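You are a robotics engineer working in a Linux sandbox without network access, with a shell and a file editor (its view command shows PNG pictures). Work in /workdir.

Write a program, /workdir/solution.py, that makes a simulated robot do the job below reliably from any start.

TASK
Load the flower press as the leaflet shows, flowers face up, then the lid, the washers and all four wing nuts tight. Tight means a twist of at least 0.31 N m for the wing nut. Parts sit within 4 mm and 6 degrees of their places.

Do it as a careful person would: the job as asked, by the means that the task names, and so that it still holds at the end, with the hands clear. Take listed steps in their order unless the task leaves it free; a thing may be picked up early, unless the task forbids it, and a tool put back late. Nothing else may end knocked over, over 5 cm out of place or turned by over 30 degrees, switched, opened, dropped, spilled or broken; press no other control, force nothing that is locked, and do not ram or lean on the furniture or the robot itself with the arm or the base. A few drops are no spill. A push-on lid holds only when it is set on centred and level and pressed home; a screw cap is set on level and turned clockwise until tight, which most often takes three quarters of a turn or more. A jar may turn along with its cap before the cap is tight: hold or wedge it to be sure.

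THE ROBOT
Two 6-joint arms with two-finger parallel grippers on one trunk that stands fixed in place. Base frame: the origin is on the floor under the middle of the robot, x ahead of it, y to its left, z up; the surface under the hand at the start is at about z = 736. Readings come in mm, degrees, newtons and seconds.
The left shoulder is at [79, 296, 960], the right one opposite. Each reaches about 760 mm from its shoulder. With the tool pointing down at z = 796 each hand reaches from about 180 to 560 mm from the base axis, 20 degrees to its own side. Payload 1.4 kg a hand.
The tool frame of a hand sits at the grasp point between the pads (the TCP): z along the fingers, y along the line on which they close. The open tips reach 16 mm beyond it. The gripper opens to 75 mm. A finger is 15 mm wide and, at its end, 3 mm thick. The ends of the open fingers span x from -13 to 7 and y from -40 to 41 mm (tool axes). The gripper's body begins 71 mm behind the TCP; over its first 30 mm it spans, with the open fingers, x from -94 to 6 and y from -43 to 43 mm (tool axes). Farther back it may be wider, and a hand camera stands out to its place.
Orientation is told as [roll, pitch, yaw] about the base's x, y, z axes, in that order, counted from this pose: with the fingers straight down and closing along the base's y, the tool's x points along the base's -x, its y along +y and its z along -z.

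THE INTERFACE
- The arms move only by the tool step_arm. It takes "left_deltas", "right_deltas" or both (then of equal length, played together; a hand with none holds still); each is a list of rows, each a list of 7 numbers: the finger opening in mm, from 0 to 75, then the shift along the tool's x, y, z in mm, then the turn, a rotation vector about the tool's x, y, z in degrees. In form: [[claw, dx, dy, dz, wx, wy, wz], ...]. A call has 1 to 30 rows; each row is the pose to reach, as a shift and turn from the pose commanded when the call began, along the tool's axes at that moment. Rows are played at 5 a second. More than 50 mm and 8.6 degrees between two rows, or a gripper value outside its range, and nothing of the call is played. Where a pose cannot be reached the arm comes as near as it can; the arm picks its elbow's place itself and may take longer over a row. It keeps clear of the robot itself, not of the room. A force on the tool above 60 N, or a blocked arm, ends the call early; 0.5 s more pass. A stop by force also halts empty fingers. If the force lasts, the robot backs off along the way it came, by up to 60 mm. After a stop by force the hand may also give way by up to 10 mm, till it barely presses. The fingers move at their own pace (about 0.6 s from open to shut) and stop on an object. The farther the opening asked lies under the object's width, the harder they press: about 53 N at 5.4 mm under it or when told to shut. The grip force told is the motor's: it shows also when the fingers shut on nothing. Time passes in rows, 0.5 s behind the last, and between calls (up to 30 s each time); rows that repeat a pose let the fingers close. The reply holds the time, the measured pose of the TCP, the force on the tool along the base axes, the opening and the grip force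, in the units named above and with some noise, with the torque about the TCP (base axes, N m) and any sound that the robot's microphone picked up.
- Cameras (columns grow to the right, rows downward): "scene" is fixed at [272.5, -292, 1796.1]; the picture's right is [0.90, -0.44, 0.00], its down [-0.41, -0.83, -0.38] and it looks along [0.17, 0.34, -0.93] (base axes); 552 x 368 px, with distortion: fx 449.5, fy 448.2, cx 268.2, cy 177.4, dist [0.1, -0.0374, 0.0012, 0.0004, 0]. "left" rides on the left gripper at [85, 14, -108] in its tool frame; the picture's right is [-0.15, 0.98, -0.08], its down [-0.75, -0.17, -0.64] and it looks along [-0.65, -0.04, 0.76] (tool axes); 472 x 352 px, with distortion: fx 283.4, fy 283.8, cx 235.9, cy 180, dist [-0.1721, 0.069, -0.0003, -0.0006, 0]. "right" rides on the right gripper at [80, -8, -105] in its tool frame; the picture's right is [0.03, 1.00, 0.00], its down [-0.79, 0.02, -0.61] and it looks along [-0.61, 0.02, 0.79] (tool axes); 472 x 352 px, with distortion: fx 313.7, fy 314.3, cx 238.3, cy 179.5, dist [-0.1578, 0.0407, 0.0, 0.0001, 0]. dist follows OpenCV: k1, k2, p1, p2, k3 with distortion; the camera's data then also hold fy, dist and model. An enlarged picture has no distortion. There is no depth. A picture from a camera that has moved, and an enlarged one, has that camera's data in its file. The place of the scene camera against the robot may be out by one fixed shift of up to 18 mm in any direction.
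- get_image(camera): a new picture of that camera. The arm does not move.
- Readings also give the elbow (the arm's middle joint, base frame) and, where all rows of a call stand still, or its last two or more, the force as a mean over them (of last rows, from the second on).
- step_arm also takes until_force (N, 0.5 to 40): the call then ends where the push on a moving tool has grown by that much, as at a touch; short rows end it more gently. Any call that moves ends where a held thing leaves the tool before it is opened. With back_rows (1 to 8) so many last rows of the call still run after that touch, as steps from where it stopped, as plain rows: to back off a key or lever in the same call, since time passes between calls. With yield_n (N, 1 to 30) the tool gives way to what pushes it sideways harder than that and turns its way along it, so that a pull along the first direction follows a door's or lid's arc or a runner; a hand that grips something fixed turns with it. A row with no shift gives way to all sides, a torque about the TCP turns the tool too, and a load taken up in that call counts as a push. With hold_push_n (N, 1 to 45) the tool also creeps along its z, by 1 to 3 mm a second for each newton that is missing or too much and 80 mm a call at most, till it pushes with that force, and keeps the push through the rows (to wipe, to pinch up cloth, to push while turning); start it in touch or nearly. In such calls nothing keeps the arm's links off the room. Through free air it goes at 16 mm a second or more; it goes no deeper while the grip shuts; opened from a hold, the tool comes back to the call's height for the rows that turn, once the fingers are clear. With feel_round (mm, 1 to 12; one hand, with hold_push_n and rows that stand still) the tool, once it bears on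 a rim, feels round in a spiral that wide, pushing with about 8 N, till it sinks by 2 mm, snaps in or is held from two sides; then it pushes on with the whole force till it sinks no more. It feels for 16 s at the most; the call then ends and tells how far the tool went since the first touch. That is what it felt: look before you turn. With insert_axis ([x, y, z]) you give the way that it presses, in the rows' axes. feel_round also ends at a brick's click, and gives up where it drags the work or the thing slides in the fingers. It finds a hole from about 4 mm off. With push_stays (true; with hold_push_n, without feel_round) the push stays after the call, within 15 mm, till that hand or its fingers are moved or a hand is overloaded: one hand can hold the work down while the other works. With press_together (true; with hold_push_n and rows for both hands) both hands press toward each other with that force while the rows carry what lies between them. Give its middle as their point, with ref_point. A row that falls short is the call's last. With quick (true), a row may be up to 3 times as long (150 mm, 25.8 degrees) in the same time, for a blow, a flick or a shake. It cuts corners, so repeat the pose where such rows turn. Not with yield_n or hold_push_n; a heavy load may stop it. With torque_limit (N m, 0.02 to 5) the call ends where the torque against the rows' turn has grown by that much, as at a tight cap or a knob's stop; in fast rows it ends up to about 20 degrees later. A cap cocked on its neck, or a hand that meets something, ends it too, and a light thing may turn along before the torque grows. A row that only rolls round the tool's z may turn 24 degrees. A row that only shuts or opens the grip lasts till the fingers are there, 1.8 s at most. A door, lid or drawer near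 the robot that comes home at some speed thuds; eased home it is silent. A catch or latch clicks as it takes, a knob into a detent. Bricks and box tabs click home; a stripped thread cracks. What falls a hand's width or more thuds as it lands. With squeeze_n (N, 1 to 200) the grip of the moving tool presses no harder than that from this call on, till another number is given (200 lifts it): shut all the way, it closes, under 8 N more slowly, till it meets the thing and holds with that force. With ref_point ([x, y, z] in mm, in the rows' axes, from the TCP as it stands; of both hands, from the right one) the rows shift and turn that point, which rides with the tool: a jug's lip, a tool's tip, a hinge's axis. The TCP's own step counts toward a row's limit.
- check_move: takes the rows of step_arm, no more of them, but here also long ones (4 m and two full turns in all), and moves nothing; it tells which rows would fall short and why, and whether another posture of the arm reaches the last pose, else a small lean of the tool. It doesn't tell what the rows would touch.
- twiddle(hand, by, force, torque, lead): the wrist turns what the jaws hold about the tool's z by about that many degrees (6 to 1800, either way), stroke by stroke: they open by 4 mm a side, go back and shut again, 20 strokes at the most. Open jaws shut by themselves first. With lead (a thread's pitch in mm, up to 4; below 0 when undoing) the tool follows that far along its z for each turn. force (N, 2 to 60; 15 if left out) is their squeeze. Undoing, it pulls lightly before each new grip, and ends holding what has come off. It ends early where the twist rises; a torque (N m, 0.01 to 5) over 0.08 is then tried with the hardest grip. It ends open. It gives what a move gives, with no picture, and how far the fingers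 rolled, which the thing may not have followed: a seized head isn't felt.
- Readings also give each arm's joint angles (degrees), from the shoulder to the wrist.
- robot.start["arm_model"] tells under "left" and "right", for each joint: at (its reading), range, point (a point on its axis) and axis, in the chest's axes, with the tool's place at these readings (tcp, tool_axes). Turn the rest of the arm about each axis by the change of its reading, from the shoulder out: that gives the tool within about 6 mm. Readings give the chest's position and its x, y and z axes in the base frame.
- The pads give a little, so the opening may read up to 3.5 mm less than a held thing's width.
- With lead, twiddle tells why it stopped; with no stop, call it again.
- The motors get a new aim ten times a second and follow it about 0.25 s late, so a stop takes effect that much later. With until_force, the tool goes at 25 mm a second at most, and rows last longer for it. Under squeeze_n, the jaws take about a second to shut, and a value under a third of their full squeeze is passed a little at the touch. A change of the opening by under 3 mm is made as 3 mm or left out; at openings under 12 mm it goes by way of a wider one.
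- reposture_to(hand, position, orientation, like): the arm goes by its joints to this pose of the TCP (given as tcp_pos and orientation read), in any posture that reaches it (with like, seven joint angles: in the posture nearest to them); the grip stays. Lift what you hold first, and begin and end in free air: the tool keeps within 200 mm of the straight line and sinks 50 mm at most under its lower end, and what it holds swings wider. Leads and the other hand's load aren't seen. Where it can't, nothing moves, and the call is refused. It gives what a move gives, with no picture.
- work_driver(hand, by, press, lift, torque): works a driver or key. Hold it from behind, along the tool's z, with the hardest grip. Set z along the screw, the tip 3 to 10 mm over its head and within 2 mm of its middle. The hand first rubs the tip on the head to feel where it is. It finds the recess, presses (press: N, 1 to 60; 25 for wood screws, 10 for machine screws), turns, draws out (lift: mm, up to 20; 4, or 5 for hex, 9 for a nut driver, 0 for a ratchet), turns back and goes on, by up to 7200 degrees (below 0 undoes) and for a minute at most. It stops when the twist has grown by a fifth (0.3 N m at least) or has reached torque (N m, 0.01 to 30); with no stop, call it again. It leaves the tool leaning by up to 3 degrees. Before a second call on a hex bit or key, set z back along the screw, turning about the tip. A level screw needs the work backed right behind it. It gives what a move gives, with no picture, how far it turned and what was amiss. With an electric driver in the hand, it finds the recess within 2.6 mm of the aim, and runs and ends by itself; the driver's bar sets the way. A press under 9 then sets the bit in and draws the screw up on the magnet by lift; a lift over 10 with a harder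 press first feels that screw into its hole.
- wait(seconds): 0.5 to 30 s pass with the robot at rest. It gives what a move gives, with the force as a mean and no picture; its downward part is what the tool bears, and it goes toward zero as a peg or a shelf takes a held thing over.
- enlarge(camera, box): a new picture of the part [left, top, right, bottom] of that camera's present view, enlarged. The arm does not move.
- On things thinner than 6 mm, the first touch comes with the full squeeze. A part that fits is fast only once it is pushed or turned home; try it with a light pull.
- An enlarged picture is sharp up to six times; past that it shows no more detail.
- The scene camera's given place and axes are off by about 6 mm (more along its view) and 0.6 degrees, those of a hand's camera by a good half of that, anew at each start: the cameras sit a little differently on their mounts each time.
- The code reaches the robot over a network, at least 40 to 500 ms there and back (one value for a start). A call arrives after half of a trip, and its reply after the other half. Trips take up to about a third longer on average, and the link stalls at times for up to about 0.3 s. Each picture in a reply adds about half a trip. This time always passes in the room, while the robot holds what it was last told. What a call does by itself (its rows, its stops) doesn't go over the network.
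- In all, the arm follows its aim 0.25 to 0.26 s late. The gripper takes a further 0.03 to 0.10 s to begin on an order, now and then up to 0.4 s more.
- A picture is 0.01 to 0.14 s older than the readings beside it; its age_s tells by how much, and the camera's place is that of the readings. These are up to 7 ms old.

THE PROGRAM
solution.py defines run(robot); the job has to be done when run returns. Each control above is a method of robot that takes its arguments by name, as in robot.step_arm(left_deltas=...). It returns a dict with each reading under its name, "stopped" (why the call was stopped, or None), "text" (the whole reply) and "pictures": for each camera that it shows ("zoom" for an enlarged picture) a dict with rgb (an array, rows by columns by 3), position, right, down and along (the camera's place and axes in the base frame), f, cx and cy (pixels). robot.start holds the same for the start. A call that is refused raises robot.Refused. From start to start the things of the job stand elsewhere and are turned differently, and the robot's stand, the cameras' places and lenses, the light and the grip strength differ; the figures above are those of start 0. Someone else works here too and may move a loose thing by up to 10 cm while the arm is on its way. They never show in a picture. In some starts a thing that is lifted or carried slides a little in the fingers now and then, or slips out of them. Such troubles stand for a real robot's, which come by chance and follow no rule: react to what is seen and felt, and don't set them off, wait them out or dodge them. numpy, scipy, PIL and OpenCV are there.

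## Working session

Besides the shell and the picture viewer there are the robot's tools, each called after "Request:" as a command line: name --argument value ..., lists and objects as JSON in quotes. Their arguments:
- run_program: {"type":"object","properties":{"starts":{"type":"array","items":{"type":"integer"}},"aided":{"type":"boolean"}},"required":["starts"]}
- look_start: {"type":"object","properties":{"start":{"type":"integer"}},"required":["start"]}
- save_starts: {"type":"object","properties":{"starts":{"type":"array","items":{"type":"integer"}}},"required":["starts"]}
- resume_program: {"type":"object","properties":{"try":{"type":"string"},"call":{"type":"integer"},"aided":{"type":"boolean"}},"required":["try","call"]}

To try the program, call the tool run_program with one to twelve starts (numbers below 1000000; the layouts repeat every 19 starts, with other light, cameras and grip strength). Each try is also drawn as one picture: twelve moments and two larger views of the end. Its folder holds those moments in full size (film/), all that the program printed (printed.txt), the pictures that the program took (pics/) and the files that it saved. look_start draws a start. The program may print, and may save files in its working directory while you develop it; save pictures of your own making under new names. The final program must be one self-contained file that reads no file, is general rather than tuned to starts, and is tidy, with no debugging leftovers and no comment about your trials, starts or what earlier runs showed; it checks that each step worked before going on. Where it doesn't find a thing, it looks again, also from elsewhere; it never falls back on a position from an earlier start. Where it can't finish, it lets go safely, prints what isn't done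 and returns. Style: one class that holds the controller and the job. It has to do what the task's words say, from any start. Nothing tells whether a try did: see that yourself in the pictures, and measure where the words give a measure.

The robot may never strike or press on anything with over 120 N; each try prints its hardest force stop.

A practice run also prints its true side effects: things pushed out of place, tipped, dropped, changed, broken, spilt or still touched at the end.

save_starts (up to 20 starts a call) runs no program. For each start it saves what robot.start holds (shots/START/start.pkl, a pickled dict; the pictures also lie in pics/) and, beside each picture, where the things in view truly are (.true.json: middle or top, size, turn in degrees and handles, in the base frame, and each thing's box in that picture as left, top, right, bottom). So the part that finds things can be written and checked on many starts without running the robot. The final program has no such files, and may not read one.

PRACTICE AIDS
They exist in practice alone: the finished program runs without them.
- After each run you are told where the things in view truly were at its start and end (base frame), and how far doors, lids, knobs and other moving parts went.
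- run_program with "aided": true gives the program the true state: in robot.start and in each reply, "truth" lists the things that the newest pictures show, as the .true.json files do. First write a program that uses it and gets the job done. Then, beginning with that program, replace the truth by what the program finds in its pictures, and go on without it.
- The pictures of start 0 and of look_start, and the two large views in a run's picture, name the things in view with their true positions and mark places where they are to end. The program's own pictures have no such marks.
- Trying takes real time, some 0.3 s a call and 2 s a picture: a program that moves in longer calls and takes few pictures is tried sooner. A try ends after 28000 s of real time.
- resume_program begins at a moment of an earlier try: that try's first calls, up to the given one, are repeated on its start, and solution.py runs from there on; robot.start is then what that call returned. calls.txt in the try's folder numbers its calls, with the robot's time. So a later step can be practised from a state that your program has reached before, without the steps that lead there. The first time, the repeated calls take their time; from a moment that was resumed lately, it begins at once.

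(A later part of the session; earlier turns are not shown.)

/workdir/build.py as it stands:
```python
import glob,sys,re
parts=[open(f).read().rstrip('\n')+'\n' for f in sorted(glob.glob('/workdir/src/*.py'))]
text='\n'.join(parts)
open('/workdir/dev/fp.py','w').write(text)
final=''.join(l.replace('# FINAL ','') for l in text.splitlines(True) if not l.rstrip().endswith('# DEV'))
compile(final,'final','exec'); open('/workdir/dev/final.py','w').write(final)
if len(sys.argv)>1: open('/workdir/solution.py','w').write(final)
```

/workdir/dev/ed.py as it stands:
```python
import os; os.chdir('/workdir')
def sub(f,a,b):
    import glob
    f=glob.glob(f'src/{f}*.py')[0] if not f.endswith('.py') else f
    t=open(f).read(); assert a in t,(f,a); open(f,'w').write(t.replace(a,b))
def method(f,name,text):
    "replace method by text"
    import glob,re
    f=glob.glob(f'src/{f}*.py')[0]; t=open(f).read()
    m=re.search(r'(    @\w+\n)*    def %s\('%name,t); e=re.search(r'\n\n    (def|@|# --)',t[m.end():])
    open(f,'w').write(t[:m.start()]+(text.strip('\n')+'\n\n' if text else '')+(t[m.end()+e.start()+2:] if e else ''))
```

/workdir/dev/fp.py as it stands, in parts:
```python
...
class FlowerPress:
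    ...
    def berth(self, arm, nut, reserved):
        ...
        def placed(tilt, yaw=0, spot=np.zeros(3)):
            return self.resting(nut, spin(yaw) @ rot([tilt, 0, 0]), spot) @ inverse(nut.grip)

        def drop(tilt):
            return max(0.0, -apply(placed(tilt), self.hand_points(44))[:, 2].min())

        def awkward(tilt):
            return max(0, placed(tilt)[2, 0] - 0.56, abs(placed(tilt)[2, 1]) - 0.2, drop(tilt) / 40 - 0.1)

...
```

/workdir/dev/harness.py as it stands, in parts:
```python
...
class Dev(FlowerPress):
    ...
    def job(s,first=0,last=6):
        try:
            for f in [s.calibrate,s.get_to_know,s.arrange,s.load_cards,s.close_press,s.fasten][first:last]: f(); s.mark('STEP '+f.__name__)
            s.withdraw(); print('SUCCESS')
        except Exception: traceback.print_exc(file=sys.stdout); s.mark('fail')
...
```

```bash
cd /workdir && python3 - <<'E'
import sys; sys.path.insert(0,'/workdir/dev')
from ed import *
sub('60',"""            return max(0, placed(tilt)[2, 0] - 0.56, abs(placed(tilt)[2, 1]) - 0.2, drop(tilt) / 40 - 0.1)""",
"""            pitch, roll = placed(tilt)[2, :2]
            return max(0, pitch - 0.56, -pitch - 0.72, abs(roll) - 0.2, drop(tilt) / 40 - 0.1)""")
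E
python3 build.py; cat tmp/a.py; python3 tmp/a.py 2>&1 | tail -50; ls cache; ls STOP
```

```text
import sys; sys.path.insert(0,'dev')
from harness import *
s=offline('024_start0',1095)
rng=np.random.default_rng(0)
N=s.loose('nut')
for n in N: n.tried=[]
def test(n):
    t=time.time(); g=s.choose_grasp(n,lambda arm,*_:5*(arm is s.left)); t1=time.time()
    if g:
        n.grip=inverse(s.grasp_pose(n,*g.hold))@n.frame; s.berth(g.arm,n,())
    print('      lean %.0f yaw %.0f  %.1f %.1f s'%(lean(n.frame),bearing(n.frame[:,0]),t1-t,time.time()-t1))
for n in N: test(n)
n=N[0]
for k in range(14):
    n.frame=s.resting(n,spin(rng.uniform(0,360))@rot([rng.choice([96,118]),0,0]),np.array([rng.uniform(280,400),rng.uniform(-390,-130),s.table])); test(n)
n.frame=s.resting(n,spin(10)@rot([96,0,0]),np.array([350,190,s.table])); test(n)
  berth 96 2.2 0 (np.float64(7.058885796201067), array([ 340.37, -374.96,  754.08]), 90.00000000000001)
      lean 94 yaw 86  0.0 0.0 s
grasp nut [ 443.81 -194.48  748.54] ('right', [(0, 0, 6.5), 0, 14, 0, 0], 18, '5.4')
  berth 0 0.0 0 (2.8, array([ 354.64, -380.08,  759.08]), 0.0023783645360564228)
      lean 1 yaw -11  0.0 0.0 s
grasp nut [ 287.08 -387.92  741.76] ('right', [(0, 0, 13), 90, 0, 0, 0], 45, '13.7')
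  berth 96 2.5 0 (np.float64(6.6823828202125055), array([ 340.  , -380.67,  756.06]), -89.99999999999999)
      lean 118 yaw -131  0.0 0.0 s
grasp nut [ 390.68 -230.73  742.62] ('right', [(0, 0, 13), 90, 0, 36, 0], 45, '8.2')
  berth 28 0.0 0 (2.8, array([ 340.  , -376.27,  759.08]), 90.00000000000001)
      lean 96 yaw -67  0.0 0.0 s
grasp nut [ 391.45 -178.19  741.76] ('right', [(0, 0, 13), 90, 0, 45, 0], 45, '6.6')
  berth 41 0.0 1 (np.float64(8.539705953201935), array([ 340.  , -385.61,  758.82]), -90.00000000000001)
      lean 118 yaw -97  0.0 0.1 s
grasp nut [ 382.87 -382.56  741.76] ('right', [(0, 0, 13), -90, 0, 0, 0], 45, '13.6')
  berth 96 0.3 3 (np.float64(10.106601968137698), array([ 342.08, -378.3 ,  754.3 ]), -120.00000000000001)
      lean 118 yaw 1  0.0 0.1 s
grasp nut [ 382.82 -249.53  741.76] ('right', [(0, 0, 13), 90, 0, 0, 0], 45, '13.6')
  berth 96 2.5 0 (np.float64(6.682382820212656), array([ 340.  , -380.67,  756.06]), -90.00000000000001)
      lean 118 yaw -97  0.0 0.0 s
grasp nut [ 329.92 -383.82  742.62] ('right', [(0, 0, 13), -90, 0, 0, 0], 45, '13.6')
  berth 96 0.4 1 (np.float64(8.776782950974765), array([ 339.83, -382.21,  752.73]), -120.00000000000001)
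      lean 96 yaw 108  0.0 0.1 s
grasp nut [ 355.35 -227.68  742.62] ('right', [(0, 0, 13), -90, 0, 0, 0], 45, '13.6')
  berth 96 0.4 1 (np.float64(8.776782950974765), array([ 339.83, -382.21,  752.73]), -120.00000000000004)
      lean 96 yaw 45  0.0 0.1 s
grasp nut [ 397.45 -137.16  741.76] ('right', [(0, 0, 9), 0, 0, 0, 0], 30.0, '24.1')
  berth 118 0.4 1 (np.float64(8.768133367602472), array([ 342.24, -378.81,  752.73]), -30.00000000000003)
      lean 118 yaw 138  0.0 0.1 s
grasp nut [ 363.44 -290.26  741.76] ('right', [(0, 0, 13), 90, 0, 0, 0], 45, '13.6')
  berth 96 2.5 0 (np.float64(6.6823828202125055), array([ 340.  , -380.67,  756.06]), -90.00000000000001)
      lean 118 yaw -113  0.0 0.0 s
grasp nut [ 364.41 -251.19  741.76] ('right', [(0, 0, 13), -90, 0, 0, 0], 45, '13.6')
  berth 96 0.3 3 (np.float64(10.106601968137698), array([ 342.08, -378.3 ,  754.3 ]), -120.00000000000001)
      lean 118 yaw 49  0.0 0.1 s
grasp nut [ 385.66 -148.61  742.62] ('right', [(0, 0, 13), -90, 0, 20, 0], 45, '16.1')
  berth 96 0.7 2 (np.float64(9.26176830059833), array([ 341.03, -380.12,  754.26]), -120.00000000000004)
      lean 96 yaw 112  0.0 0.1 s
grasp nut [ 346.35 -308.64  742.62] ('right', [(0, 0, 13), -90, 0, 0, 0], 45, '13.6')
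  berth 96 0.4 1 (np.float64(8.776782950974765), array([ 339.83, -382.21,  752.73]), -120.00000000000001)
      lean 96 yaw 129  0.0 0.1 s
grasp nut [ 329.04 -160.29  741.76] ('right', [(0, 0, 9), 180, 0, 0, 0], 30.0, '22.6')
  berth 118 0.4 1 (np.float64(8.581854336376423), array([ 340.5 , -378.62,  752.73]), -3.295651248818598e-14)
      lean 118 yaw -146  0.1 0.1 s
grasp nut [ 354.6  -367.72  742.62] ('right', [(0, 0, 13), -90, 0, 0, 0], 45, '13.6')
  berth 96 0.4 1 (np.float64(8.776782950974765), array([ 339.83, -382.21,  752.73]), -120.00000000000001)
      lean 96 yaw 82  0.0 0.1 s
grasp nut [349.42 190.24 742.62] ('right', [(0, 0, 13), 90, 0, 27, 0], 45, '9.4')
  berth 35 0.0 1 (np.float64(8.539705953201935), array([ 340.  , -383.45,  759.22]), -90.00000000000001)
      lean 96 yaw 10  0.0 0.1 s
160_72_1829.pkl
182_538_1632.pkl
225_573_1641.pkl
272_-292_1796.pkl
8_694_1347.pklls: cannot access 'STOP': No such file or directory
```

```bash
cd /workdir && cat src/40_calibrate.py
```

```text
    # ------------------------------------------------------------------ calibration

    # x, distance from the middle, height of the tool, yaw inward, pitch, roll
    TOUR = [(230, 300, 200, 0, -12, 0), (290, 230, 190, 25, -12, 0), (320, 170, 170, 55, -12, 8),
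            (280, 120, 150, 90, -5, -10), (310, 70, 150, 115, -15, 10), (290, 10, 130, 135, 0, -8),
            (320, 110, 100, 85, -15, -12), (260, 30, 110, 55, 5, 15), (220, 130, 90, 15, -20, -10),
            (280, 100, 140, -20, -15, 12), (290, 170, 100, -55, 0, -12), (260, 220, 150, -80, -20, 10),
            (330, 260, 120, -100, -10, -12), (260, 330, 90, -50, -25, 0), (250, 310, 110, 0, -5, 15),
            (320, 350, 100, 50, -15, -15), (430, 330, 130, 85, -5, 12), (380, 220, 170, 100, 0, 0)]
    FINGER_MARK = np.array([6.6, 1.4, 12.2])
    MAP_CORNER = np.array([110.0, -520.0])
    MAP_SHAPE = (520, 1160)

    def calibrate(self):
        """Finds the arms' true geometry, the cameras' mounts and the table's height.

        Both hands photograph the table from many postures; its grain has to agree in all pictures.
        """
        views, marks = [], []
        for arm in self.arms:
            self.anchor(arm)
            self.park(arm)
        for arm in self.arms:
            for number, (x, y, height, yaw, pitch, roll) in enumerate(self.TOUR):
                place = [x, y * arm.side, self.table + height]
                self.swing(arm, self.aimed(place, -yaw * arm.side, pitch, roll * arm.side), claw=75)
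                views.append(self.look(arm))
                if number in (6, 8, 11):
                    for side in (-1, 1):
                        mark = (self.FINGER_MARK + [0, self.opening(arm) / 2, 0]) * [1, side, 1]
                        view = self.look(arm, apply(self.hand(arm), self.around(mark, 16)))
                        marks.append((view, mark))
            self.park(arm)
        self.fit_arms(views, marks)
        self.learn_table_tone(views + [self.look()])

    def learn_table_tone(self, views):
        """Notes the colour in which each camera shows the bare table."""
        spots = np.array(list(product(range(180, 340, 8), range(-380, 500, 8), [self.table])))
        for name in self.lenses:
            tones = np.vstack([self.sample(self.tone(view), self.project(view, spots[self.in_sight(view, spots)]))
                               for view in views if view.name == name])
            tones = tones[(tones[:, 2] > 4.5) & (tones[:, 2] < 5.4)]
            if len(tones):
                self.table_tone[name] = np.median(tones, axis=0)

    def find_fingertip(self, view, mark):
        """Direction in the camera's axes to the end of a dark finger before a light ground."""
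        grey = blur(view.rgb.astype(np.float32).mean(2), 1.0)
        level = cv2.threshold(grey.astype(np.uint8), 0, 1, cv2.THRESH_OTSU)[0]
        along = unit(np.diff(self.project(view, apply(view.tool, [mark, mark + [1, 0, 0.5]])), axis=0))[0]
        scale = view.f / 150
        for _ in range(2):
            labels = ndimage.label(grey < level)[0]
            if not labels[-1].any():
                return None
            finger = np.argwhere(labels == np.bincount(labels[-1])[1:].argmax() + 1)[:, ::-1]
            end = finger[finger @ along > (finger @ along).max() - scale].mean(0)
            patch = cv2.getRectSubPix(grey, (int(10 * scale),) * 2, tuple(end))
            dark, light = np.percentile(patch, [8, 70])
            level = (dark + light) / 2
        if light < dark + 25 or norm(end - self.project(view, apply(view.tool, mark))) > 14 * scale:
            return None
        return (end - view.centre) / view.f

    def grain(self, view, coarse):
        """The table's grain and paint specks as seen from above, and where the table shows."""
        plane = pose(None, [*self.MAP_CORNER, self.table])
        flat = self.rectify(view, plane, self.MAP_SHAPE, 1.0).astype(np.float32)
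        rows, columns = np.ogrid[:flat.shape[0], :flat.shape[1]]
        under = view.frame[:2, 3] - self.MAP_CORNER
        tone = np.log(flat + 10)
        light, warmth = tone.mean(2), blur(tone[..., 0] - tone[..., 2], 1.5)
        bare = (np.hypot(rows - under[0], columns - under[1]) < 360) & (flat[..., 2] < 250) & (light > 4.2)
        likely = bare & (light > 4.8) & (warmth > -0.05)
        if likely.sum() < 500:
            return np.zeros_like(flat, np.float16), np.zeros_like(bare)
        bare &= np.abs(warmth - np.median(warmth[likely])) < 0.22
        bare &= (np.abs(blur(light, 1) - blur(light, 3)) < 0.06) & (light > np.median(light[likely]) - 0.7)
        bare = cv2.erode(bare.astype(np.float32), np.ones((9, 9)))

        def band(image, fine, broad):
            sharp, soft = (blur(image * bare, sigma) / (blur(bare, sigma) + 1e-4) for sigma in (fine, broad))
            return (sharp - soft) * bare

        layers = [np.clip(band(light, *((1.2, 3.5) if coarse else (0.7, 2.5))), -0.03, 0.03),
                  2.0 * band(tone[..., 0] - tone[..., 1], 1.2 + coarse, 5 + 3 * coarse),
                  1.5 * band(tone[..., 2] - tone[..., 1], 1.2 + coarse, 5 + 3 * coarse)]
        return np.dstack(layers).astype(np.float16), bare > 0

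    def match_grain(self, views, reach):
        """Pairs of rays from two pictures to the same spot of the table, with their weights."""
        half = 26 if reach > 15 else 20
        grains = [self.grain(view, reach > 15) for view in views]
        wide = half + reach
        pairs = []
        for row, column in product(*(range(wide, size - wide, 28) for size in self.MAP_SHAPE)):
            def cut(image, size):
                return image[row - size:row + size, column - size:column + size].astype(np.float32)

            spot = np.r_[self.MAP_CORNER + [row, column], self.table]
            seen = [k for k, (_, bare) in enumerate(grains) if cut(bare, half).mean() > 0.75]
            nearest = min(seen, key=lambda k: norm(views[k].frame[:3, 3] - spot), default=None)
            for place, second in enumerate(seen):
                for first in {nearest, seen[place // 2], seen[place - 1]} - {second}:
                    found = self.best_shift(cut(grains[second][0], wide), cut(grains[first][0], half))
                    if found:
                        ends = [(first, spot), (second, spot + np.r_[found[0], 0])]
                        pairs.append((first, second, *(apply(inverse(views[k].frame), end) for k, end in ends),
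                                      found[1]))
        return [np.array(column) for column in zip(*pairs)]

    @staticmethod
    def best_shift(image, patch):
        """Where a patch lies from an image's middle, and how sharply, as a weight matrix."""
        score = cv2.matchTemplate(image, patch, cv2.TM_CCORR_NORMED)
        peak = np.array(np.unravel_index(score.argmax(), score.shape))
        if score.max() < 0.5 or peak.min() == 0 or peak.max() == len(score) - 1:
            return None
        top = score[peak[0] - 1:peak[0] + 2, peak[1] - 1:peak[1] + 2].astype(float)
        skew = (top[0, 0] + top[2, 2] - top[0, 2] - top[2, 0]) / 4
        bend = -np.array([[top[:, 1] @ [1, -2, 1], skew], [skew, top[1] @ [1, -2, 1]]])
        sharpness, axes = np.linalg.eigh(bend)
        if sharpness[0] < 1e-3:
            return None
        rest = np.linalg.solve(bend, [top[2, 1] - top[0, 1], top[1, 2] - top[1, 0]]) / 2
        weight = np.sqrt(np.minimum(sharpness ** 1.5 * 60 / (1.02 - top[1, 1]), 60))
        return np.clip(rest, -1.5, 1.5) + peak - len(score) // 2, (axes * weight).T

    def fit_arms(self, views, marks):
        """Bundle adjustment of both arms' errors, with the grain matched ever more closely."""
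        tips = [(view.name, mark, self.find_fingertip(view, mark)) for view, mark in marks]
        tips = [tip for tip in tips if tip[2] is not None]
        per_arm = [1.2, 0.8, 0.8, 2, 2, 2.5] + [1.5] * 3 + [0.5, 1] + [5, 5, 7] + [0.6] * 3
        spread = np.r_[per_arm, per_arm, 10, np.tile([0.07, 0.04, 0.04, 0.06, 0.05, 0.05], len(views))]
        errors = np.zeros(len(spread))
        guess = self.table
        for reach in (0, 28, 20, 8, 3):
            pairs = self.match_grain(views, reach) if reach else []
            for step in range(10):
                slope = self.place_views(views, errors, guess)
                normal, pull = np.diag(spread ** -2), errors / spread ** 2
                for rows, miss in self.tip_misses(tips, len(errors), max(3.0, 60 / 2 ** step)):
                    normal, pull = normal + rows.T @ rows, pull + rows.T @ miss
                if pairs:
                    rows, miss = self.grain_misses(views, pairs, max(1.5, 2 * reach / 1.7 ** step))
                    normal, pull = normal + slope.T @ (rows.T @ rows @ slope), pull + slope.T @ (rows.T @ miss)
                errors -= np.linalg.solve(normal, pull)
            self.place_views(views, errors, guess)
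            if pairs: print(reach, len(pairs[0]), np.percentile(np.abs(miss), [50, 90]), self.table)  # DEV
        print(errors[:17], errors[17:34], len(tips), np.sqrt(np.diag(np.linalg.inv(normal)))[17:35], sep='\n')  # DEV

    def place_views(self, views, errors, guess):
        """Applies the arms' errors; returns how they move each camera and the table."""
        self.table = guess + errors[34]
        slope = np.zeros((6 * len(views) + 1, len(errors)))
        slope[-1, 34] = 1
        for arm, first in zip(self.arms, (0, 17)):
            own = errors[first:first + 17]
            base = arm.shoulder - 60 * UP
            arm.offset = own[:6].copy()
            arm.foot = pose(rot([*own[9:11], 0]), base + own[6:9]) @ pose(None, -base)
            arm.mount = arm.told_mount @ pose(rot(own[14:]), own[11:14])
            for k, view in enumerate(views):
                if view.name == arm.name:
                    rows, loose = slope[6 * k:6 * k + 6], slice(35 + 6 * k, 41 + 6 * k)
                    tool, axes, points = self.chain(arm, view.angles + arm.offset + errors[loose])
                    view.tool = arm.foot @ tool
                    view.frame = view.tool @ arm.mount
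                    rows[:, loose] = self.jacobian(axes, points, view.frame[:3, 3])
                    rows[:, first:first + 17] = np.c_[
                        rows[:, loose], np.eye(6, 3), self.jacobian(np.eye(2, 3), base, view.frame[:3, 3]),
                        np.kron(np.eye(2), view.frame[:3, :3])]
        return slope

    def tip_misses(self, tips, count, limit):
        """How far each fingertip is seen from where the camera's mount puts it, with slopes."""
        for name, mark, seen in tips:
            first = 11 if name == "left" else 28
            point = apply(inverse(getattr(self, name).mount), mark)
            miss = (point[:2] - seen * point[2]) / 0.25
            rows = np.zeros((2, count))
            rows[:, first:first + 6] = np.c_[np.eye(2), -seen] @ np.c_[
                -np.eye(3), -np.radians(np.cross(np.eye(3), point)).T] / 0.25
            weight = (1 + miss @ miss / limit ** 2) ** -0.5
            yield rows * weight, miss * weight

    def grain_misses(self, views, pairs, limit):
        """How far apart the paired rays meet the table, with slopes by camera pose and table height."""
        frames = np.array([view.frame for view in views])
        heights = frames[:, 2, 3] - self.table
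        sums = heights[pairs[0]] + heights[pairs[1]]
        misses, slopes = 0, []
        for index, ray, sign in ((pairs[0], pairs[2], 1), (pairs[1], pairs[3], -1)):
            ray = np.einsum("nij,nj->ni", frames[index, :3, :3], ray)
            ray *= -heights[index, None] / ray[:, 2:]
            slide = np.concatenate([np.broadcast_to(np.eye(2), (len(ray), 2, 2)),
                                    -ray[:, :2, None] / ray[:, 2:, None]], 2)
            swing = np.radians(np.stack([np.cross(axis, ray) for axis in np.eye(3)], 2))
            slopes.append(sign * pairs[4] @ np.concatenate([slide, slide @ swing], 2))
            misses = misses + sign * np.einsum("nij,nj->ni", pairs[4], frames[index, :2, 3] + ray[:, :2])
        slopes = np.concatenate(slopes, 2)
        slopes[..., [2, 8]] -= (misses / sums[:, None])[..., None]
        slopes = np.concatenate([slopes, -slopes[..., 2:3] - slopes[..., 8:9]], 2)
        weight = (1 + (misses ** 2).sum(1, keepdims=True) / limit ** 2) ** -0.5
        columns = np.c_[6 * pairs[0][:, None] + np.arange(6), 6 * pairs[1][:, None] + np.arange(6),
                        np.full(len(misses), 6 * len(views))]
        rows = sparse.csr_matrix(((slopes * weight[..., None]).ravel(), np.repeat(columns, 2, 0).ravel(),
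                                  13 * np.arange(2 * len(misses) + 1)))
        return rows, (misses * weight).ravel()
```

```bash
cd /workdir && cat > solution.py <<'E'
import sys; sys.path.insert(0,'/workdir/dev')
from harness import *
def run(robot):
    sys.stdout=open('log.txt','w',buffering=1)
    Dev.budget=8000
    Dev(robot).job()
E
python3 build.py; df -h /workdir | tail -1; du -sh runs
```

```text
/dev/vda        252G  3.2G   78G   4% /
1.8G	runs
```

Request:
run_program --starts '[0,1,2,3,4,5,6,8]' --aided true

```text
start 0: the program ran to its end; ended at 854 s after 651 calls; force stops 0; side effects: none; picture: runs/028_start0/film.png
truly, at the start (base frame, mm): flower press base middle [547.0, 99.0, 772.0], turned 51.0 degrees; spacer card middle [609.0, 291.0, 751.0], turned -102.0 degrees; daisy blotter middle [679.0, 271.0, 751.0], turned 69.0 degrees; spacer card middle [457.0, 327.0, 751.0], turned 71.0 degrees; pansy blotter middle [636.0, 433.0, 751.0], turned -86.0 degrees; spacer card middle [560.0, 447.0, 751.0], turned 87.0 degrees; fern blotter middle [717.0, 417.0, 751.0], turned 83.0 degrees; spacer card middle [535.0, 310.0, 751.0], turned -102.0 degrees; flower press lid middle [602.0, -122.0, 767.0], turned -94.0 degrees; thick washer middle [534.0, -56.0, 752.0], turned -92.0 degrees; thick washer middle [532.0, -107.0, 752.0], turned 79.0 degrees; thick washer middle [529.0, -166.0, 752.0], turned -96.0 degrees; thick washer middle [525.0, -224.0, 752.0], turned -68.0 degrees; wing nut middle [404.0, -6.0, 742.0], turned 14.0 degrees; wing nut middle [448.0, -288.0, 742.0], turned 86.0 degrees; wing nut middle [386.0, -202.0, 741.0], turned -60.0 degrees
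truly, at the end (base frame, mm): flower press base middle [338.0, -2.0, 772.0], turned 55.0 degrees; spacer card middle [338.0, -2.0, 781.0], turned 55.0 degrees; daisy blotter middle [338.0, -2.0, 761.0], turned -125.0 degrees; spacer card middle [339.0, -2.0, 757.0], turned -125.0 degrees; pansy blotter middle [338.0, -2.0, 769.0], turned -125.0 degrees; spacer card middle [338.0, -2.0, 773.0], turned -125.0 degrees; fern blotter middle [338.0, -3.0, 777.0], turned -125.0 degrees; spacer card middle [338.0, -2.0, 765.0], turned 55.0 degrees; flower press lid middle [567.0, -84.0, 769.0], turned -97.0 degrees; thick washer middle [534.0, -56.0, 752.0], turned -93.0 degrees; thick washer middle [532.0, -107.0, 752.0], turned 79.0 degrees; thick washer middle [530.0, -166.0, 752.0], turned -96.0 degrees; thick washer middle [525.0, -224.0, 752.0], turned -68.0 degrees; wing nut middle [339.0, -381.0, 741.0], turned -34.0 degrees; wing nut middle [448.0, -288.0, 742.0], turned 86.0 degrees; wing nut middle [386.0, -202.0, 741.0], turned -60.0 degrees

start 1: the program ran to its end; ended at 2640 s after 1658 calls; force stops 0; side effects: none; picture: runs/028_start1/film.png
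truly, at the start (base frame, mm): flower press base middle [532.0, 10.0, 779.0], turned 71.0 degrees; spacer card middle [418.0, 201.0, 761.0], turned 89.0 degrees; daisy blotter middle [564.0, 184.0, 761.0], turned 84.0 degrees; spacer card middle [639.0, 179.0, 761.0], turned 81.0 degrees; pansy blotter middle [505.0, 333.0, 761.0], turned -80.0 degrees; spacer card middle [492.0, 185.0, 761.0], turned 83.0 degrees; fern blotter middle [660.0, 317.0, 761.0], turned -108.0 degrees; spacer card middle [582.0, 323.0, 761.0], turned 80.0 degrees; flower press lid middle [537.0, -191.0, 777.0], turned -175.0 degrees; wing nut middle [414.0, -185.0, 757.0], turned -9.0 degrees; wing nut middle [413.0, -219.0, 757.0], turned 76.0 degrees; wing nut middle [394.0, -299.0, 753.0], turned -128.0 degrees; wing nut middle [474.0, -358.0, 757.0], turned 167.0 degrees; iron middle [283.0, 756.0, 958.0], turned -88.0 degrees; blotter tray middle [537.0, 258.0, 752.0], turned -96.0 degrees
truly, at the end (base frame, mm): flower press base middle [374.0, -8.0, 779.0], turned -78.0 degrees; spacer card middle [374.0, -8.0, 765.0], turned -78.0 degrees; daisy blotter middle [375.0, -8.0, 769.0], turned -78.0 degrees; pansy blotter middle [374.0, -7.0, 776.0], turned -78.0 degrees; spacer card middle [374.0, -7.0, 780.0], turned 102.0 degrees; fern blotter middle [374.0, -7.0, 784.0], turned -78.0 degrees; spacer card middle [374.0, -8.0, 772.0], turned 102.0 degrees; flower press lid middle [374.0, -8.0, 805.0], turned 102.0 degrees; thick washer middle [411.0, -50.0, 799.0], turned 2.0 degrees; thick washer middle [358.0, -61.0, 799.0], turned -161.0 degrees; wing nut middle [411.0, -49.0, 810.0], turned -77.0 degrees; wing nut middle [338.0, 34.0, 809.0], turned -89.0 degrees; wing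 nut middle [358.0, -61.0, 815.0], turned 102.0 degrees; wing nut middle [391.0, 46.0, 815.0], turned 12.0 degrees; wing nut tray middle [530.0, -287.0, 752.0], turned -68.0 degrees; iron middle [283.0, 756.0, 958.0], turned -88.0 degrees

start 2: the program ran to its end; ended at 1636 s after 1082 calls; force stops 0; side effects: none; picture: runs/028_start2/film.png
truly, at the start (base frame, mm): flower press base middle [502.0, 67.0, 776.0], turned -108.0 degrees; spacer card middle [503.0, 394.0, 754.0], turned 80.0 degrees; daisy blotter middle [540.0, 239.0, 754.0], turned 87.0 degrees; spacer card middle [613.0, 220.0, 754.0], turned -96.0 degrees; pansy blotter middle [470.0, 255.0, 754.0], turned 91.0 degrees; spacer card middle [575.0, 378.0, 754.0], turned -95.0 degrees; fern blotter middle [396.0, 272.0, 754.0], turned 85.0 degrees; spacer card middle [648.0, 362.0, 754.0], turned 78.0 degrees; flower press lid middle [539.0, -144.0, 771.0], turned 139.0 degrees; thick washer middle [494.0, -204.0, 753.0], turned -106.0 degrees; thick washer middle [476.0, -257.0, 753.0], turned 46.0 degrees; wing nut middle [394.0, -76.0, 744.0], turned 87.0 degrees; wing nut middle [390.0, -237.0, 748.0], turned 158.0 degrees; wing nut middle [353.0, -148.0, 744.0], turned -26.0 degrees; wing nut middle [406.0, -212.0, 751.0], turned 140.0 degrees; wing nut tray middle [514.0, -179.0, 745.0], turned -106.0 degrees
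truly, at the end (base frame, mm): flower press base middle [339.0, -16.0, 776.0], turned -126.0 degrees; spacer card middle [339.0, -16.0, 760.0], turned -126.0 degrees; daisy blotter middle [341.0, -16.0, 764.0], turned 54.0 degrees; spacer card middle [340.0, -16.0, 776.0], turned -126.0 degrees; pansy blotter middle [339.0, -15.0, 772.0], turned 54.0 degrees; spacer card middle [341.0, -16.0, 768.0], turned 54.0 degrees; fern blotter middle [339.0, -16.0, 780.0], turned 54.0 degrees; flower press lid middle [340.0, -16.0, 804.0], turned 54.0 degrees; thick washer middle [284.0, -41.0, 797.0], turned -49.0 degrees; thick washer middle [394.0, 9.0, 797.0], turned 122.0 degrees; thick washer middle [331.0, -76.0, 797.0], turned 129.0 degrees; thick washer middle [347.0, 45.0, 797.0], turned -77.0 degrees; wing nut middle [394.0, -76.0, 744.0], turned 87.0 degrees; wing nut middle [395.0, 10.0, 814.0], turned 115.0 degrees; wing nut middle [332.0, -76.0, 814.0], turned 129.0 degrees; wing nut middle [347.0, 45.0, 814.0], turned 128.0 degrees

start 3: the program ran to its end; ended at 2189 s after 1450 calls; force stops 0; side effects: none; picture: runs/028_start3/film.png
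truly, at the start (base frame, mm): flower press base middle [521.0, 100.0, 777.0], turned 5.0 degrees; spacer card middle [536.0, 461.0, 758.0], turned 101.0 degrees; daisy blotter middle [394.0, 290.0, 758.0], turned -81.0 degrees; spacer card middle [628.0, 320.0, 758.0], turned -79.0 degrees; fern blotter middle [472.0, 303.0, 758.0], turned 88.0 degrees; spacer card middle [462.0, 447.0, 758.0], turned -78.0 degrees; pansy blotter middle [549.0, 307.0, 758.0], turned -73.0 degrees; spacer card middle [610.0, 466.0, 758.0], turned 91.0 degrees; flower press lid middle [587.0, -119.0, 773.0], turned 45.0 degrees; thick washer middle [523.0, -71.0, 757.0], turned 112.0 degrees; thick washer middle [568.0, -241.0, 757.0], turned 96.0 degrees; wing nut middle [381.0, -16.0, 751.0], turned -101.0 degrees; wing nut middle [326.0, -132.0, 751.0], turned 116.0 degrees; wing nut middle [475.0, -233.0, 754.0], turned -54.0 degrees; wing nut middle [497.0, -265.0, 754.0], turned 54.0 degrees; blotter tray middle [504.0, 379.0, 749.0], turned -84.0 degrees
truly, at the end (base frame, mm): flower press base middle [412.0, -37.0, 777.0], turned 17.0 degrees; spacer card middle [411.0, -38.0, 773.0], turned -164.0 degrees; daisy blotter middle [411.0, -38.0, 769.0], turned -163.0 degrees; spacer card middle [407.0, -38.0, 788.0], turned 17.0 degrees; fern blotter middle [411.0, -38.0, 776.0], turned -164.0 degrees; spacer card middle [412.0, -36.0, 764.0], turned 17.0 degrees; pansy blotter middle [411.0, -38.0, 784.0], turned -163.0 degrees; spacer card middle [412.0, -38.0, 780.0], turned -163.0 degrees; flower press lid middle [413.0, -38.0, 806.0], turned 17.0 degrees; thick washer middle [451.0, 3.0, 801.0], turned 99.0 degrees; thick washer middle [373.0, -78.0, 799.0],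 turned -58.0 degrees; thick washer middle [467.0, -50.0, 798.0], turned 114.0 degrees; thick washer middle [356.0, -25.0, 803.0], turned 92.0 degrees; wing nut middle [372.0, -78.0, 810.0], turned 35.0 degrees; wing nut middle [452.0, 4.0, 813.0], turned 91.0 degrees; wing nut middle [468.0, -49.0, 813.0], turned 76.0 degrees

start 4: the program ran to its end; ended at 1702 s after 1262 calls; force stops 0; side effects: none; picture: runs/028_start4/film.png
truly, at the start (base frame, mm): flower press base middle [517.0, 9.0, 781.0], turned 95.0 degrees; spacer card middle [440.0, 213.0, 759.0], turned -104.0 degrees; daisy blotter middle [650.0, 171.0, 759.0], turned -87.0 degrees; spacer card middle [578.0, 187.0, 759.0], turned 86.0 degrees; pansy blotter middle [603.0, 325.0, 759.0], turned -109.0 degrees; spacer card middle [529.0, 335.0, 759.0], turned 69.0 degrees; fern blotter middle [672.0, 310.0, 759.0], turned 78.0 degrees; spacer card middle [510.0, 200.0, 759.0], turned 81.0 degrees; flower press lid middle [575.0, -191.0, 777.0], turned -20.0 degrees; thick washer middle [506.0, -137.0, 760.0], turned -99.0 degrees; thick washer middle [503.0, -251.0, 760.0], turned 86.0 degrees; thick washer middle [501.0, -301.0, 760.0], turned -86.0 degrees; wing nut middle [383.0, -85.0, 750.0], turned 32.0 degrees; wing nut middle [355.0, -382.0, 750.0], turned 25.0 degrees; wing nut middle [357.0, -229.0, 750.0], turned -117.0 degrees; wing nut middle [413.0, -298.0, 757.0], turned -174.0 degrees
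truly, at the end (base frame, mm): flower press base middle [401.0, -123.0, 781.0], turned -93.0 degrees; spacer card middle [400.0, -124.0, 766.0], turned 87.0 degrees; daisy blotter middle [401.0, -123.0, 770.0], turned -93.0 degrees; pansy blotter middle [400.0, -123.0, 778.0], turned -93.0 degrees; spacer card middle [400.0, -124.0, 782.0], turned 87.0 degrees; fern blotter middle [400.0, -123.0, 786.0], turned -93.0 degrees; spacer card middle [402.0, -123.0, 774.0], turned -93.0 degrees; flower press lid middle [400.0, -124.0, 809.0], turned 87.0 degrees; thick washer middle [368.0, -175.0, 803.0], turned 170.0 degrees; thick washer middle [433.0, -73.0, 803.0], turned -163.0 degrees; thick washer middle [375.0, -69.0, 803.0], turned -172.0 degrees; thick washer middle [427.0, -177.0, 803.0], turned -10.0 degrees; wing nut middle [428.0, -177.0, 819.0], turned 162.0 degrees; wing nut middle [369.0, -175.0, 819.0], turned -33.0 degrees; wing nut middle [433.0, -72.0, 819.0], turned -17.0 degrees; wing nut middle [374.0, -69.0, 814.0], turned 105.0 degrees

start 5: the program ran to its end; ended at 1550 s after 1152 calls; force stops 0; side effects: none; picture: runs/028_start5/film.png
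truly, at the start (base frame, mm): flower press base middle [514.0, 19.0, 778.0], turned -158.0 degrees; spacer card middle [510.0, 232.0, 760.0], turned -86.0 degrees; daisy blotter middle [664.0, 246.0, 760.0], turned 96.0 degrees; spacer card middle [570.0, 378.0, 760.0], turned 89.0 degrees; pansy blotter middle [491.0, 372.0, 760.0], turned -84.0 degrees; spacer card middle [593.0, 242.0, 760.0], turned 98.0 degrees; fern blotter middle [438.0, 223.0, 760.0], turned 84.0 degrees; spacer card middle [645.0, 394.0, 760.0], turned 100.0 degrees; flower press lid middle [640.0, -186.0, 773.0], turned 98.0 degrees; thick washer middle [547.0, -109.0, 759.0], turned -75.0 degrees; thick washer middle [558.0, -158.0, 759.0], turned -81.0 degrees; thick washer middle [567.0, -214.0, 759.0], turned 101.0 degrees; thick washer middle [574.0, -264.0, 759.0], turned 84.0 degrees; wing nut middle [454.0, 87.0, 752.0], turned -82.0 degrees; wing nut middle [478.0, -201.0, 756.0], turned 68.0 degrees; wing nut middle [406.0, -181.0, 752.0], turned 177.0 degrees
truly, at the end (base frame, mm): flower press base middle [340.0, -8.0, 778.0], turned -126.0 degrees; spacer card middle [339.0, -7.0, 764.0], turned 54.0 degrees; daisy blotter middle [341.0, -8.0, 768.0], turned 54.0 degrees; spacer card middle [340.0, -7.0, 771.0], turned -126.0 degrees; pansy blotter middle [340.0, -7.0, 775.0], turned 54.0 degrees; fern blotter middle [340.0, -7.0, 782.0], turned 54.0 degrees; spacer card middle [340.0, -7.0, 779.0], turned -127.0 degrees; flower press lid middle [339.0, -8.0, 804.0], turned 54.0 degrees; thick washer middle [347.0, 47.0, 798.0], turned 162.0 degrees; thick washer middle [390.0, 15.0, 798.0], turned 124.0 degrees; thick washer middle [289.0, -31.0, 798.0], turned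 157.0 degrees; wing nut middle [347.0, 48.0, 814.0], turned 54.0 degrees; wing nut middle [333.0, -63.0, 814.0], turned 113.0 degrees; wing nut middle [369.0, -140.0, 752.0], turned 178.0 degrees; wing nut middle [390.0, 16.0, 814.0], turned 128.0 degrees; blotter tray middle [537.0, 307.0, 751.0], turned -80.0 degrees

start 6: the program ran to its end; ended at 5739 s after 4127 calls; force stops 1, the hardest at 60 N; side effects: none; picture: runs/028_start6/film.png
truly, at the start (base frame, mm): flower press base middle [523.0, 34.0, 778.0], turned 130.0 degrees; spacer card middle [420.0, 225.0, 758.0], turned 78.0 degrees; daisy blotter middle [499.0, 221.0, 758.0], turned -88.0 degrees; spacer card middle [573.0, 217.0, 758.0], turned -81.0 degrees; pansy blotter middle [649.0, 209.0, 758.0], turned -66.0 degrees; spacer card middle [505.0, 366.0, 758.0], turned -96.0 degrees; fern blotter middle [655.0, 358.0, 758.0], turned -102.0 degrees; spacer card middle [579.0, 362.0, 758.0], turned -107.0 degrees; flower press lid middle [529.0, -264.0, 774.0], turned 52.0 degrees; thick washer middle [485.0, -143.0, 757.0], turned -97.0 degrees; thick washer middle [486.0, -199.0, 757.0], turned -77.0 degrees; wing nut middle [352.0, 188.0, 751.0], turned 27.0 degrees; wing nut middle [318.0, -256.0, 751.0], turned 131.0 degrees; wing nut middle [392.0, -241.0, 755.0], turned -50.0 degrees; wing nut middle [415.0, -282.0, 755.0], turned -31.0 degrees; iron middle [373.0, 812.0, 956.0], turned -95.0 degrees
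truly, at the end (base frame, mm): flower press base middle [350.0, 5.0, 778.0], turned 109.0 degrees; spacer card middle [350.0, 6.0, 763.0], turned 108.0 degrees; pansy blotter middle [350.0, 5.0, 775.0], turned -72.0 degrees; spacer card middle [350.0, 6.0, 786.0], turned -71.0 degrees; fern blotter middle [350.0, 6.0, 782.0], turned -72.0 degrees; spacer card middle [350.0, 6.0, 779.0], turned 108.0 degrees; flower press lid middle [351.0, 5.0, 804.0], turned 109.0 degrees; thick washer middle [308.0, 43.0, 798.0], turned 142.0 degrees; thick washer middle [392.0, -33.0, 798.0], turned -155.0 degrees; thick washer middle [360.0, 61.0, 798.0], turned -49.0 degrees; thick washer middle [340.0, -51.0, 798.0], turned -167.0 degrees; wing nut middle [392.0, -33.0, 809.0], turned -170.0 degrees; wing nut middle [308.0, 43.0, 810.0], turned 15.0 degrees; wing nut middle [360.0, 61.0, 811.0], turned -60.0 degrees; wing nut middle [340.0, -51.0, 813.0], turned 2.0 degrees; wing nut tray middle [485.0, -263.0, 749.0], turned -83.0 degrees

start 8: the program ran to its end; ended at 3020 s after 2103 calls; force stops 0; side effects: none; picture: runs/028_start8/film.png
truly, at the start (base frame, mm): flower press base middle [527.0, 5.0, 780.0], turned -180.0 degrees; spacer card middle [550.0, 395.0, 759.0], turned 76.0 degrees; daisy blotter middle [481.0, 246.0, 759.0], turned -84.0 degrees; spacer card middle [565.0, 248.0, 759.0], turned 95.0 degrees; fern blotter middle [477.0, 396.0, 759.0], turned -95.0 degrees; spacer card middle [404.0, 243.0, 759.0], turned -75.0 degrees; pansy blotter middle [636.0, 252.0, 759.0], turned 98.0 degrees; spacer card middle [636.0, 399.0, 759.0], turned -87.0 degrees; flower press lid middle [655.0, -147.0, 774.0], turned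 -156.0 degrees; thick washer middle [553.0, -118.0, 760.0], turned -86.0 degrees; thick washer middle [557.0, -177.0, 760.0], turned 102.0 degrees; thick washer middle [561.0, -228.0, 760.0], turned 85.0 degrees; thick washer middle [565.0, -285.0, 760.0], turned -85.0 degrees; wing nut middle [475.0, -124.0, 757.0], turned 111.0 degrees; wing nut middle [412.0, -264.0, 752.0], turned 13.0 degrees; wing nut middle [439.0, -198.0, 752.0], turned -54.0 degrees
truly, at the end (base frame, mm): flower press base middle [358.0, 1.0, 780.0], turned 109.0 degrees; spacer card middle [358.0, 1.0, 773.0], turned 109.0 degrees; daisy blotter middle [357.0, 2.0, 769.0], turned 109.0 degrees; spacer card middle [358.0, 1.0, 781.0], turned -71.0 degrees; fern blotter middle [358.0, 1.0, 777.0], turned 109.0 degrees; spacer card middle [358.0, 0.0, 765.0], turned 109.0 degrees; pansy blotter middle [358.0, 1.0, 785.0], turned 108.0 degrees; spacer card middle [358.0, 1.0, 789.0], turned -71.0 degrees; flower press lid middle [359.0, 1.0, 807.0], turned 110.0 degrees; thick washer middle [369.0, 59.0, 801.0], turned 57.0 degrees; wing nut middle [348.0, -57.0, 811.0], turned 1.0 degrees; wing nut middle [402.0, -38.0, 811.0], turned 158.0 degrees; wing nut middle [315.0, 40.0, 814.0], turned 124.0 degrees; wing nut middle [369.0, 59.0, 811.0], turned 84.0 degrees; blotter tray middle [513.0, 321.0, 750.0], turned -85.0 degrees; wing nut tray middle [572.0, -203.0, 751.0], turned -84.0 degrees
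```

```bash
cd /workdir; for i in 0 1 2 3 4 5 6 8; do echo "=== $i"; grep -E "^CK|Error|SUCCESS" runs/028_start$i/log.txt | awk '{printf "%s | ", $0} END{print ""}' | sed 's/CK //g; s/real=/r/g'; done
```

```text
=== 0
STEP calibrate 5 t=8 r5 | STEP get_to_know 91 t=155 r136 | STEP arrange 193 t=344 r308 | spacer 239 t=398 r378 | daisy 291 t=456 r452 | spacer 340 t=510 r524 | pansy 414 t=580 r622 | spacer 464 t=638 r692 | fern 528 t=698 r771 | spacer 589 t=756 r851 | STEP load_cards 616 t=800 r891 |     raise RuntimeError("the press is no longer to be found") | RuntimeError: the press is no longer to be found | fail 651 t=854 r941 | 
=== 1
STEP calibrate 5 t=7 r4 | STEP get_to_know 89 t=149 r130 | STEP arrange 153 t=269 r232 | spacer 222 t=348 r336 | daisy 275 t=408 r416 | spacer 360 t=516 r547 | pansy 405 t=571 r616 | spacer 461 t=636 r695 | fern 524 t=716 r780 | spacer 587 t=786 r870 | STEP load_cards 612 t=830 r910 | lid 671 t=900 r990 | washer 757 t=1025 r1119 | washer 791 t=1071 r1182 | washer 824 t=1116 r1241 | washer 856 t=1160 r1298 | STEP close_press 857 t=1161 r1299 | nut 908 t=1233 r1380 | nut 940 t=1277 r1432 | nut 995 t=1345 r1506 | nut 1091 t=1476 r1674 |     raise RuntimeError("a wing nut does not go down its stud") | RuntimeError: a wing nut does not go down its stud | fail 1658 t=2640 r3626 | 
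=== 2
STEP calibrate 5 t=11 r6 | STEP get_to_know 89 t=165 r134 | STEP arrange 156 t=300 r252 | spacer 205 t=368 r323 | daisy 255 t=432 r395 | spacer 311 t=506 r472 | pansy 359 t=567 r536 | spacer 413 t=634 r604 | fern 463 t=693 r662 | spacer 516 t=760 r731 | STEP load_cards 542 t=809 r770 | lid 595 t=880 r852 | washer 677 t=1012 r981 | washer 713 t=1061 r1039 | washer 746 t=1110 r1097 | washer 780 t=1158 r1155 | STEP close_press 781 t=1160 r1156 | nut 816 t=1209 r1209 | nut 922 t=1373 r1366 | nut 1025 t=1532 r1518 |     raise RuntimeError(f"no {face or kind} could be {'picked up' if choice else 'found'}") | RuntimeError: no nut could be picked up | fail 1082 t=1636 r1607 | 
=== 3
STEP calibrate 92 t=149 r168 | STEP get_to_know 176 t=296 r293 | STEP arrange 267 t=473 r449 | spacer 319 t=538 r535 | daisy 385 t=617 r636 | spacer 439 t=685 r720 | fern 494 t=750 r805 | spacer 559 t=829 r905 | pansy 613 t=894 r992 | spacer 724 t=1020 r1151 | STEP load_cards 747 t=1058 r1184 | lid 804 t=1131 r1273 | washer 898 t=1265 r1400 | washer 939 t=1320 r1469 | washer 1021 t=1424 r1633 | washer 1054 t=1472 r1701 | STEP close_press 1055 t=1473 r1702 | nut 1108 t=1542 r1790 | nut 1143 t=1588 r1841 | nut 1180 t=1640 r1898 | nut 1216 t=1689 r1955 | run_down 1416 t=2116 r2551 |     raise RuntimeError("the press is no longer to be found") | RuntimeError: the press is no longer to be found | fail 1450 t=2189 r2689 | 
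=== 4
STEP calibrate 92 t=135 r155 | STEP get_to_know 176 t=269 r270 | STEP arrange 259 t=424 r407 | spacer 306 t=478 r464 | daisy 352 t=531 r522 | spacer 405 t=588 r585 | pansy 457 t=643 r648 | spacer 513 t=702 r711 | fern 573 t=764 r771 | spacer 635 t=818 r833 | STEP load_cards 662 t=863 r873 | lid 707 t=916 r937 | washer 787 t=1025 r1046 | washer 825 t=1073 r1102 | washer 866 t=1119 r1157 | washer 900 t=1160 r1212 | STEP close_press 901 t=1161 r1212 | nut 932 t=1198 r1257 | nut 963 t=1235 r1300 | nut 1063 t=1372 r1436 | nut 1127 t=1457 r1521 |     raise RuntimeError("the press is no longer to be found") | RuntimeError: the press is no longer to be found | fail 1262 t=1702 r1902 | 
=== 5
STEP calibrate 92 t=135 r155 | STEP get_to_know 177 t=277 r276 | STEP arrange 260 t=424 r410 | spacer 315 t=506 r503 | daisy 375 t=566 r587 | spacer 421 t=618 r654 | pansy 475 t=672 r723 | spacer 559 t=785 r835 | fern 609 t=840 r907 | spacer 662 t=894 r977 | STEP load_cards 688 t=936 r1012 | lid 759 t=1010 r1093 | washer 836 t=1119 r1205 | washer 880 t=1174 r1270 | washer 920 t=1218 r1330 | washer 955 t=1262 r1389 | STEP close_press 956 t=1263 r1389 | nut 990 t=1306 r1437 | nut 1036 t=1364 r1496 | nut 1070 t=1408 r1560 |     raise RuntimeError(f"no {face or kind} could be {'picked up' if choice else 'found'}") | RuntimeError: no nut could be picked up | fail 1152 t=1550 r1684 | 
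=== 6
STEP calibrate 5 t=7 r4 | STEP get_to_know 90 t=160 r137 | STEP arrange 179 t=336 r291 | spacer 241 t=417 r389 | daisy 299 t=490 r484 | spacer 392 t=610 r627 | pansy 451 t=684 r716 | spacer 547 t=793 r869 | fern 668 t=938 r1056 | spacer 719 t=1001 r1135 | STEP load_cards 746 t=1050 r1179 | lid 2567 t=2937 r3430 | washer 2645 t=3058 r3559 | washer 2685 t=3112 r3631 | washer 2732 t=3180 r3730 | washer 2763 t=3225 r3787 | STEP close_press 2764 t=3226 r3788 | nut 2803 t=3280 r3856 | nut 2833 t=3324 r3907 | nut 2865 t=3369 r3959 | nut 2901 t=3419 r4024 | run_down 3149 t=3910 r4790 | run_down 3258 t=4107 r5070 |     if time.time()-T0>Dev.budget or (Dev.budget<1e9 and os.path.exists('/workdir/STOP')): Dev.budget=1e9; raise KeyError('dev budget') | KeyError: 'dev budget' | fail 4127 t=5739 r8001 | 
=== 8
STEP calibrate 5 t=6 r4 | STEP get_to_know 89 t=138 r121 | STEP arrange 157 t=259 r224 | spacer 220 t=326 r317 | daisy 276 t=383 r395 | spacer 326 t=437 r466 | fern 391 t=503 r555 | spacer 482 t=596 r675 | pansy 607 t=702 r817 | spacer 664 t=757 r890 | STEP load_cards 688 t=794 r925 | lid 755 t=866 r1012 | washer 833 t=972 r1120 | washer 865 t=1010 r1166 | washer 905 t=1054 r1223 | washer 939 t=1096 r1273 | STEP close_press 940 t=1098 r1274 | nut 976 t=1140 r1331 | nut 1009 t=1182 r1381 | nut 1050 t=1227 r1434 | nut 1087 t=1271 r1484 | run_down 1240 t=1517 r1871 | run_down 1448 t=1869 r2480 | run_down 1649 t=2245 r3095 | run_down 1931 t=2763 r3950 |     raise RuntimeError(f"no {face or kind} could be {'picked up' if choice else 'found'}") | RuntimeError: no nut could be found | fail 2103 t=3020 r4179 | 
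```

```bash
cd /workdir
sed -n '/STEP load_cards/,$p' runs/028_start0/log.txt | cut -c1-220 | head -80
```

```text
CK STEP load_cards 616 t=800 real=891
grasp lid [ 602.57 -119.17  766.57] ('right', [(0, 0, 17), 270, 0, 32, 0], 50, '8.8')
   spot lid 0.33 0.92 [ 602.96 -120.87  768.89] 86 0
   settled [ 0.14  0.1   0.53 -0.18  0.37 -0.12] [ 19.87  59.5   63.08  27.98 100.51  17.3 ]
   settled [ 0.14  0.05  0.22 -0.18  0.37 -0.12] [ 19.87  59.5   63.08  27.98 100.51  17.3 ]
  seized 24.9 [-0.18 -0.11 -0.22  0.17 -0.36  0.14]
   held 0.94 1 [ 0.02 -0.01  0.05  0.02  0.06 -0.04] 24.9
  [631 step_arm] ['stopped in row 7 (right hand): the held thing left the tool; the commanded pose is now the measured one']
   spot base 0.15 0.29 [ 369.41 -125.92  772.96] 88 0
   spot base 0.13 0.08 [251.96  44.92 773.01] 55 0
   spot base 0.13 0.29 [370.77 -93.6  772.92] 88 0
   spot base 0.14 0.15 [407.13  97.91 773.02] 51 0
   spot base 0.13 0.09 [253.63  47.45 773.03] 57 0
   spot base 0.13 0.18 [271.71 -92.44 772.99] 53 0
   spot base 0.16 0.35 [ 367.74 -110.75  772.99] 88 0
   spot base 0.15 0.30 [ 366.36 -146.33  772.98] 88 0
   spot base 0.14 0.27 [ 365.39 -171.94  772.99] 88 0
   spot base 0.13 0.16 [401.73  88.81 773.01] 52 0
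   spot base 0.12 0.26 [180.37  57.41 773.02] 90 0
   spot base 0.12 0.17 [383.27 -62.29 773.01] 57 0
   spot base 0.13 0.16 [399.8   87.23 772.98] 55 0
   spot base 0.13 0.31 [ 366.7  -134.96  773.  ] 88 0
   spot base 0.13 0.31 [368.06 -98.59 773.03] 88 0
Traceback (most recent call last):
  File "/workdir/dev/harness.py", line 44, in job
    for f in [s.calibrate,s.get_to_know,s.arrange,s.load_cards,s.close_press,s.fasten][first:last]: f(); s.mark('STEP '+f.__name__)
                                                                                                    ~^^
  File "/workdir/dev/fp.py", line 1954, in close_press
    self.install("lid", (0, 0, stack))  # DEV
    ~~~~~~~~~~~~^^^^^^^^^^^^^^^^^^^^^^
  File "/workdir/dev/fp.py", line 1633, in install
    if any(self.sits(arm, part, yaw) for yaw in (None, 0, 90)):
       ~~~^^^^^^^^^^^^^^^^^^^^^^^^^^^^^^^^^^^^^^^^^^^^^^^^^^^^
  File "/workdir/dev/fp.py", line 1633, in <genexpr>
    if any(self.sits(arm, part, yaw) for yaw in (None, 0, 90)):
           ~~~~~~~~~^^^^^^^^^^^^^^^^
  File "/workdir/dev/fp.py", line 1754, in sits
    self.find_press()
    ~~~~~~~~~~~~~~~^^
  File "/workdir/dev/fp.py", line 1582, in find_press
    raise RuntimeError("the press is no longer to be found")
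RuntimeError: the press is no longer to be found
CK fail 651 t=854 real=941
```

```bash
cd /workdir && cat tmp/sheet.py; ls runs/028_start0/pics | tail -20
```

```text
import sys,glob,cv2,numpy as np,os
def sheet(files,out,cols=3,scale=1.0):
    ims=[]
    for f in files:
        im=cv2.imread(f) if isinstance(f,str) else f
        if scale!=1: im=cv2.resize(im,None,fx=scale,fy=scale,interpolation=cv2.INTER_AREA if scale<1 else cv2.INTER_CUBIC)
        if isinstance(f,str): cv2.putText(im,os.path.basename(f)[:-4],(3,14),0,0.5,(0,0,255),1)
        ims.append(im)
    H=max(i.shape[0] for i in ims);W=max(i.shape[1] for i in ims)
    rows=(len(ims)+cols-1)//cols
    m=np.zeros((rows*H,cols*W,3),np.uint8)
    for k,i in enumerate(ims): m[k//cols*H:k//cols*H+i.shape[0],k%cols*W:k%cols*W+i.shape[1]]=i
    cv2.imwrite(out,m)
if __name__=='__main__':
    sheet(sys.argv[3:],'/workdir/tmp/s.png',int(sys.argv[1]),float(sys.argv[2]))
682_zoom.json
682_zoom.png
685_zoom.json
685_zoom.png
686_zoom.json
686_zoom.png
690_zoom.json
690_zoom.png
692_zoom.json
692_zoom.png
694_zoom.json
694_zoom.png
696_zoom.json
696_zoom.png
698_zoom.json
698_zoom.png
700_zoom.json
700_zoom.png
702_zoom.json
702_zoom.png
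```

```bash
cd /workdir && python3 tmp/sheet.py 4 0.75 $(ls runs/028_start0/pics/*zoom.png | sort -t/ -k4 -n | tail -12)
```

```text
(no output)
```

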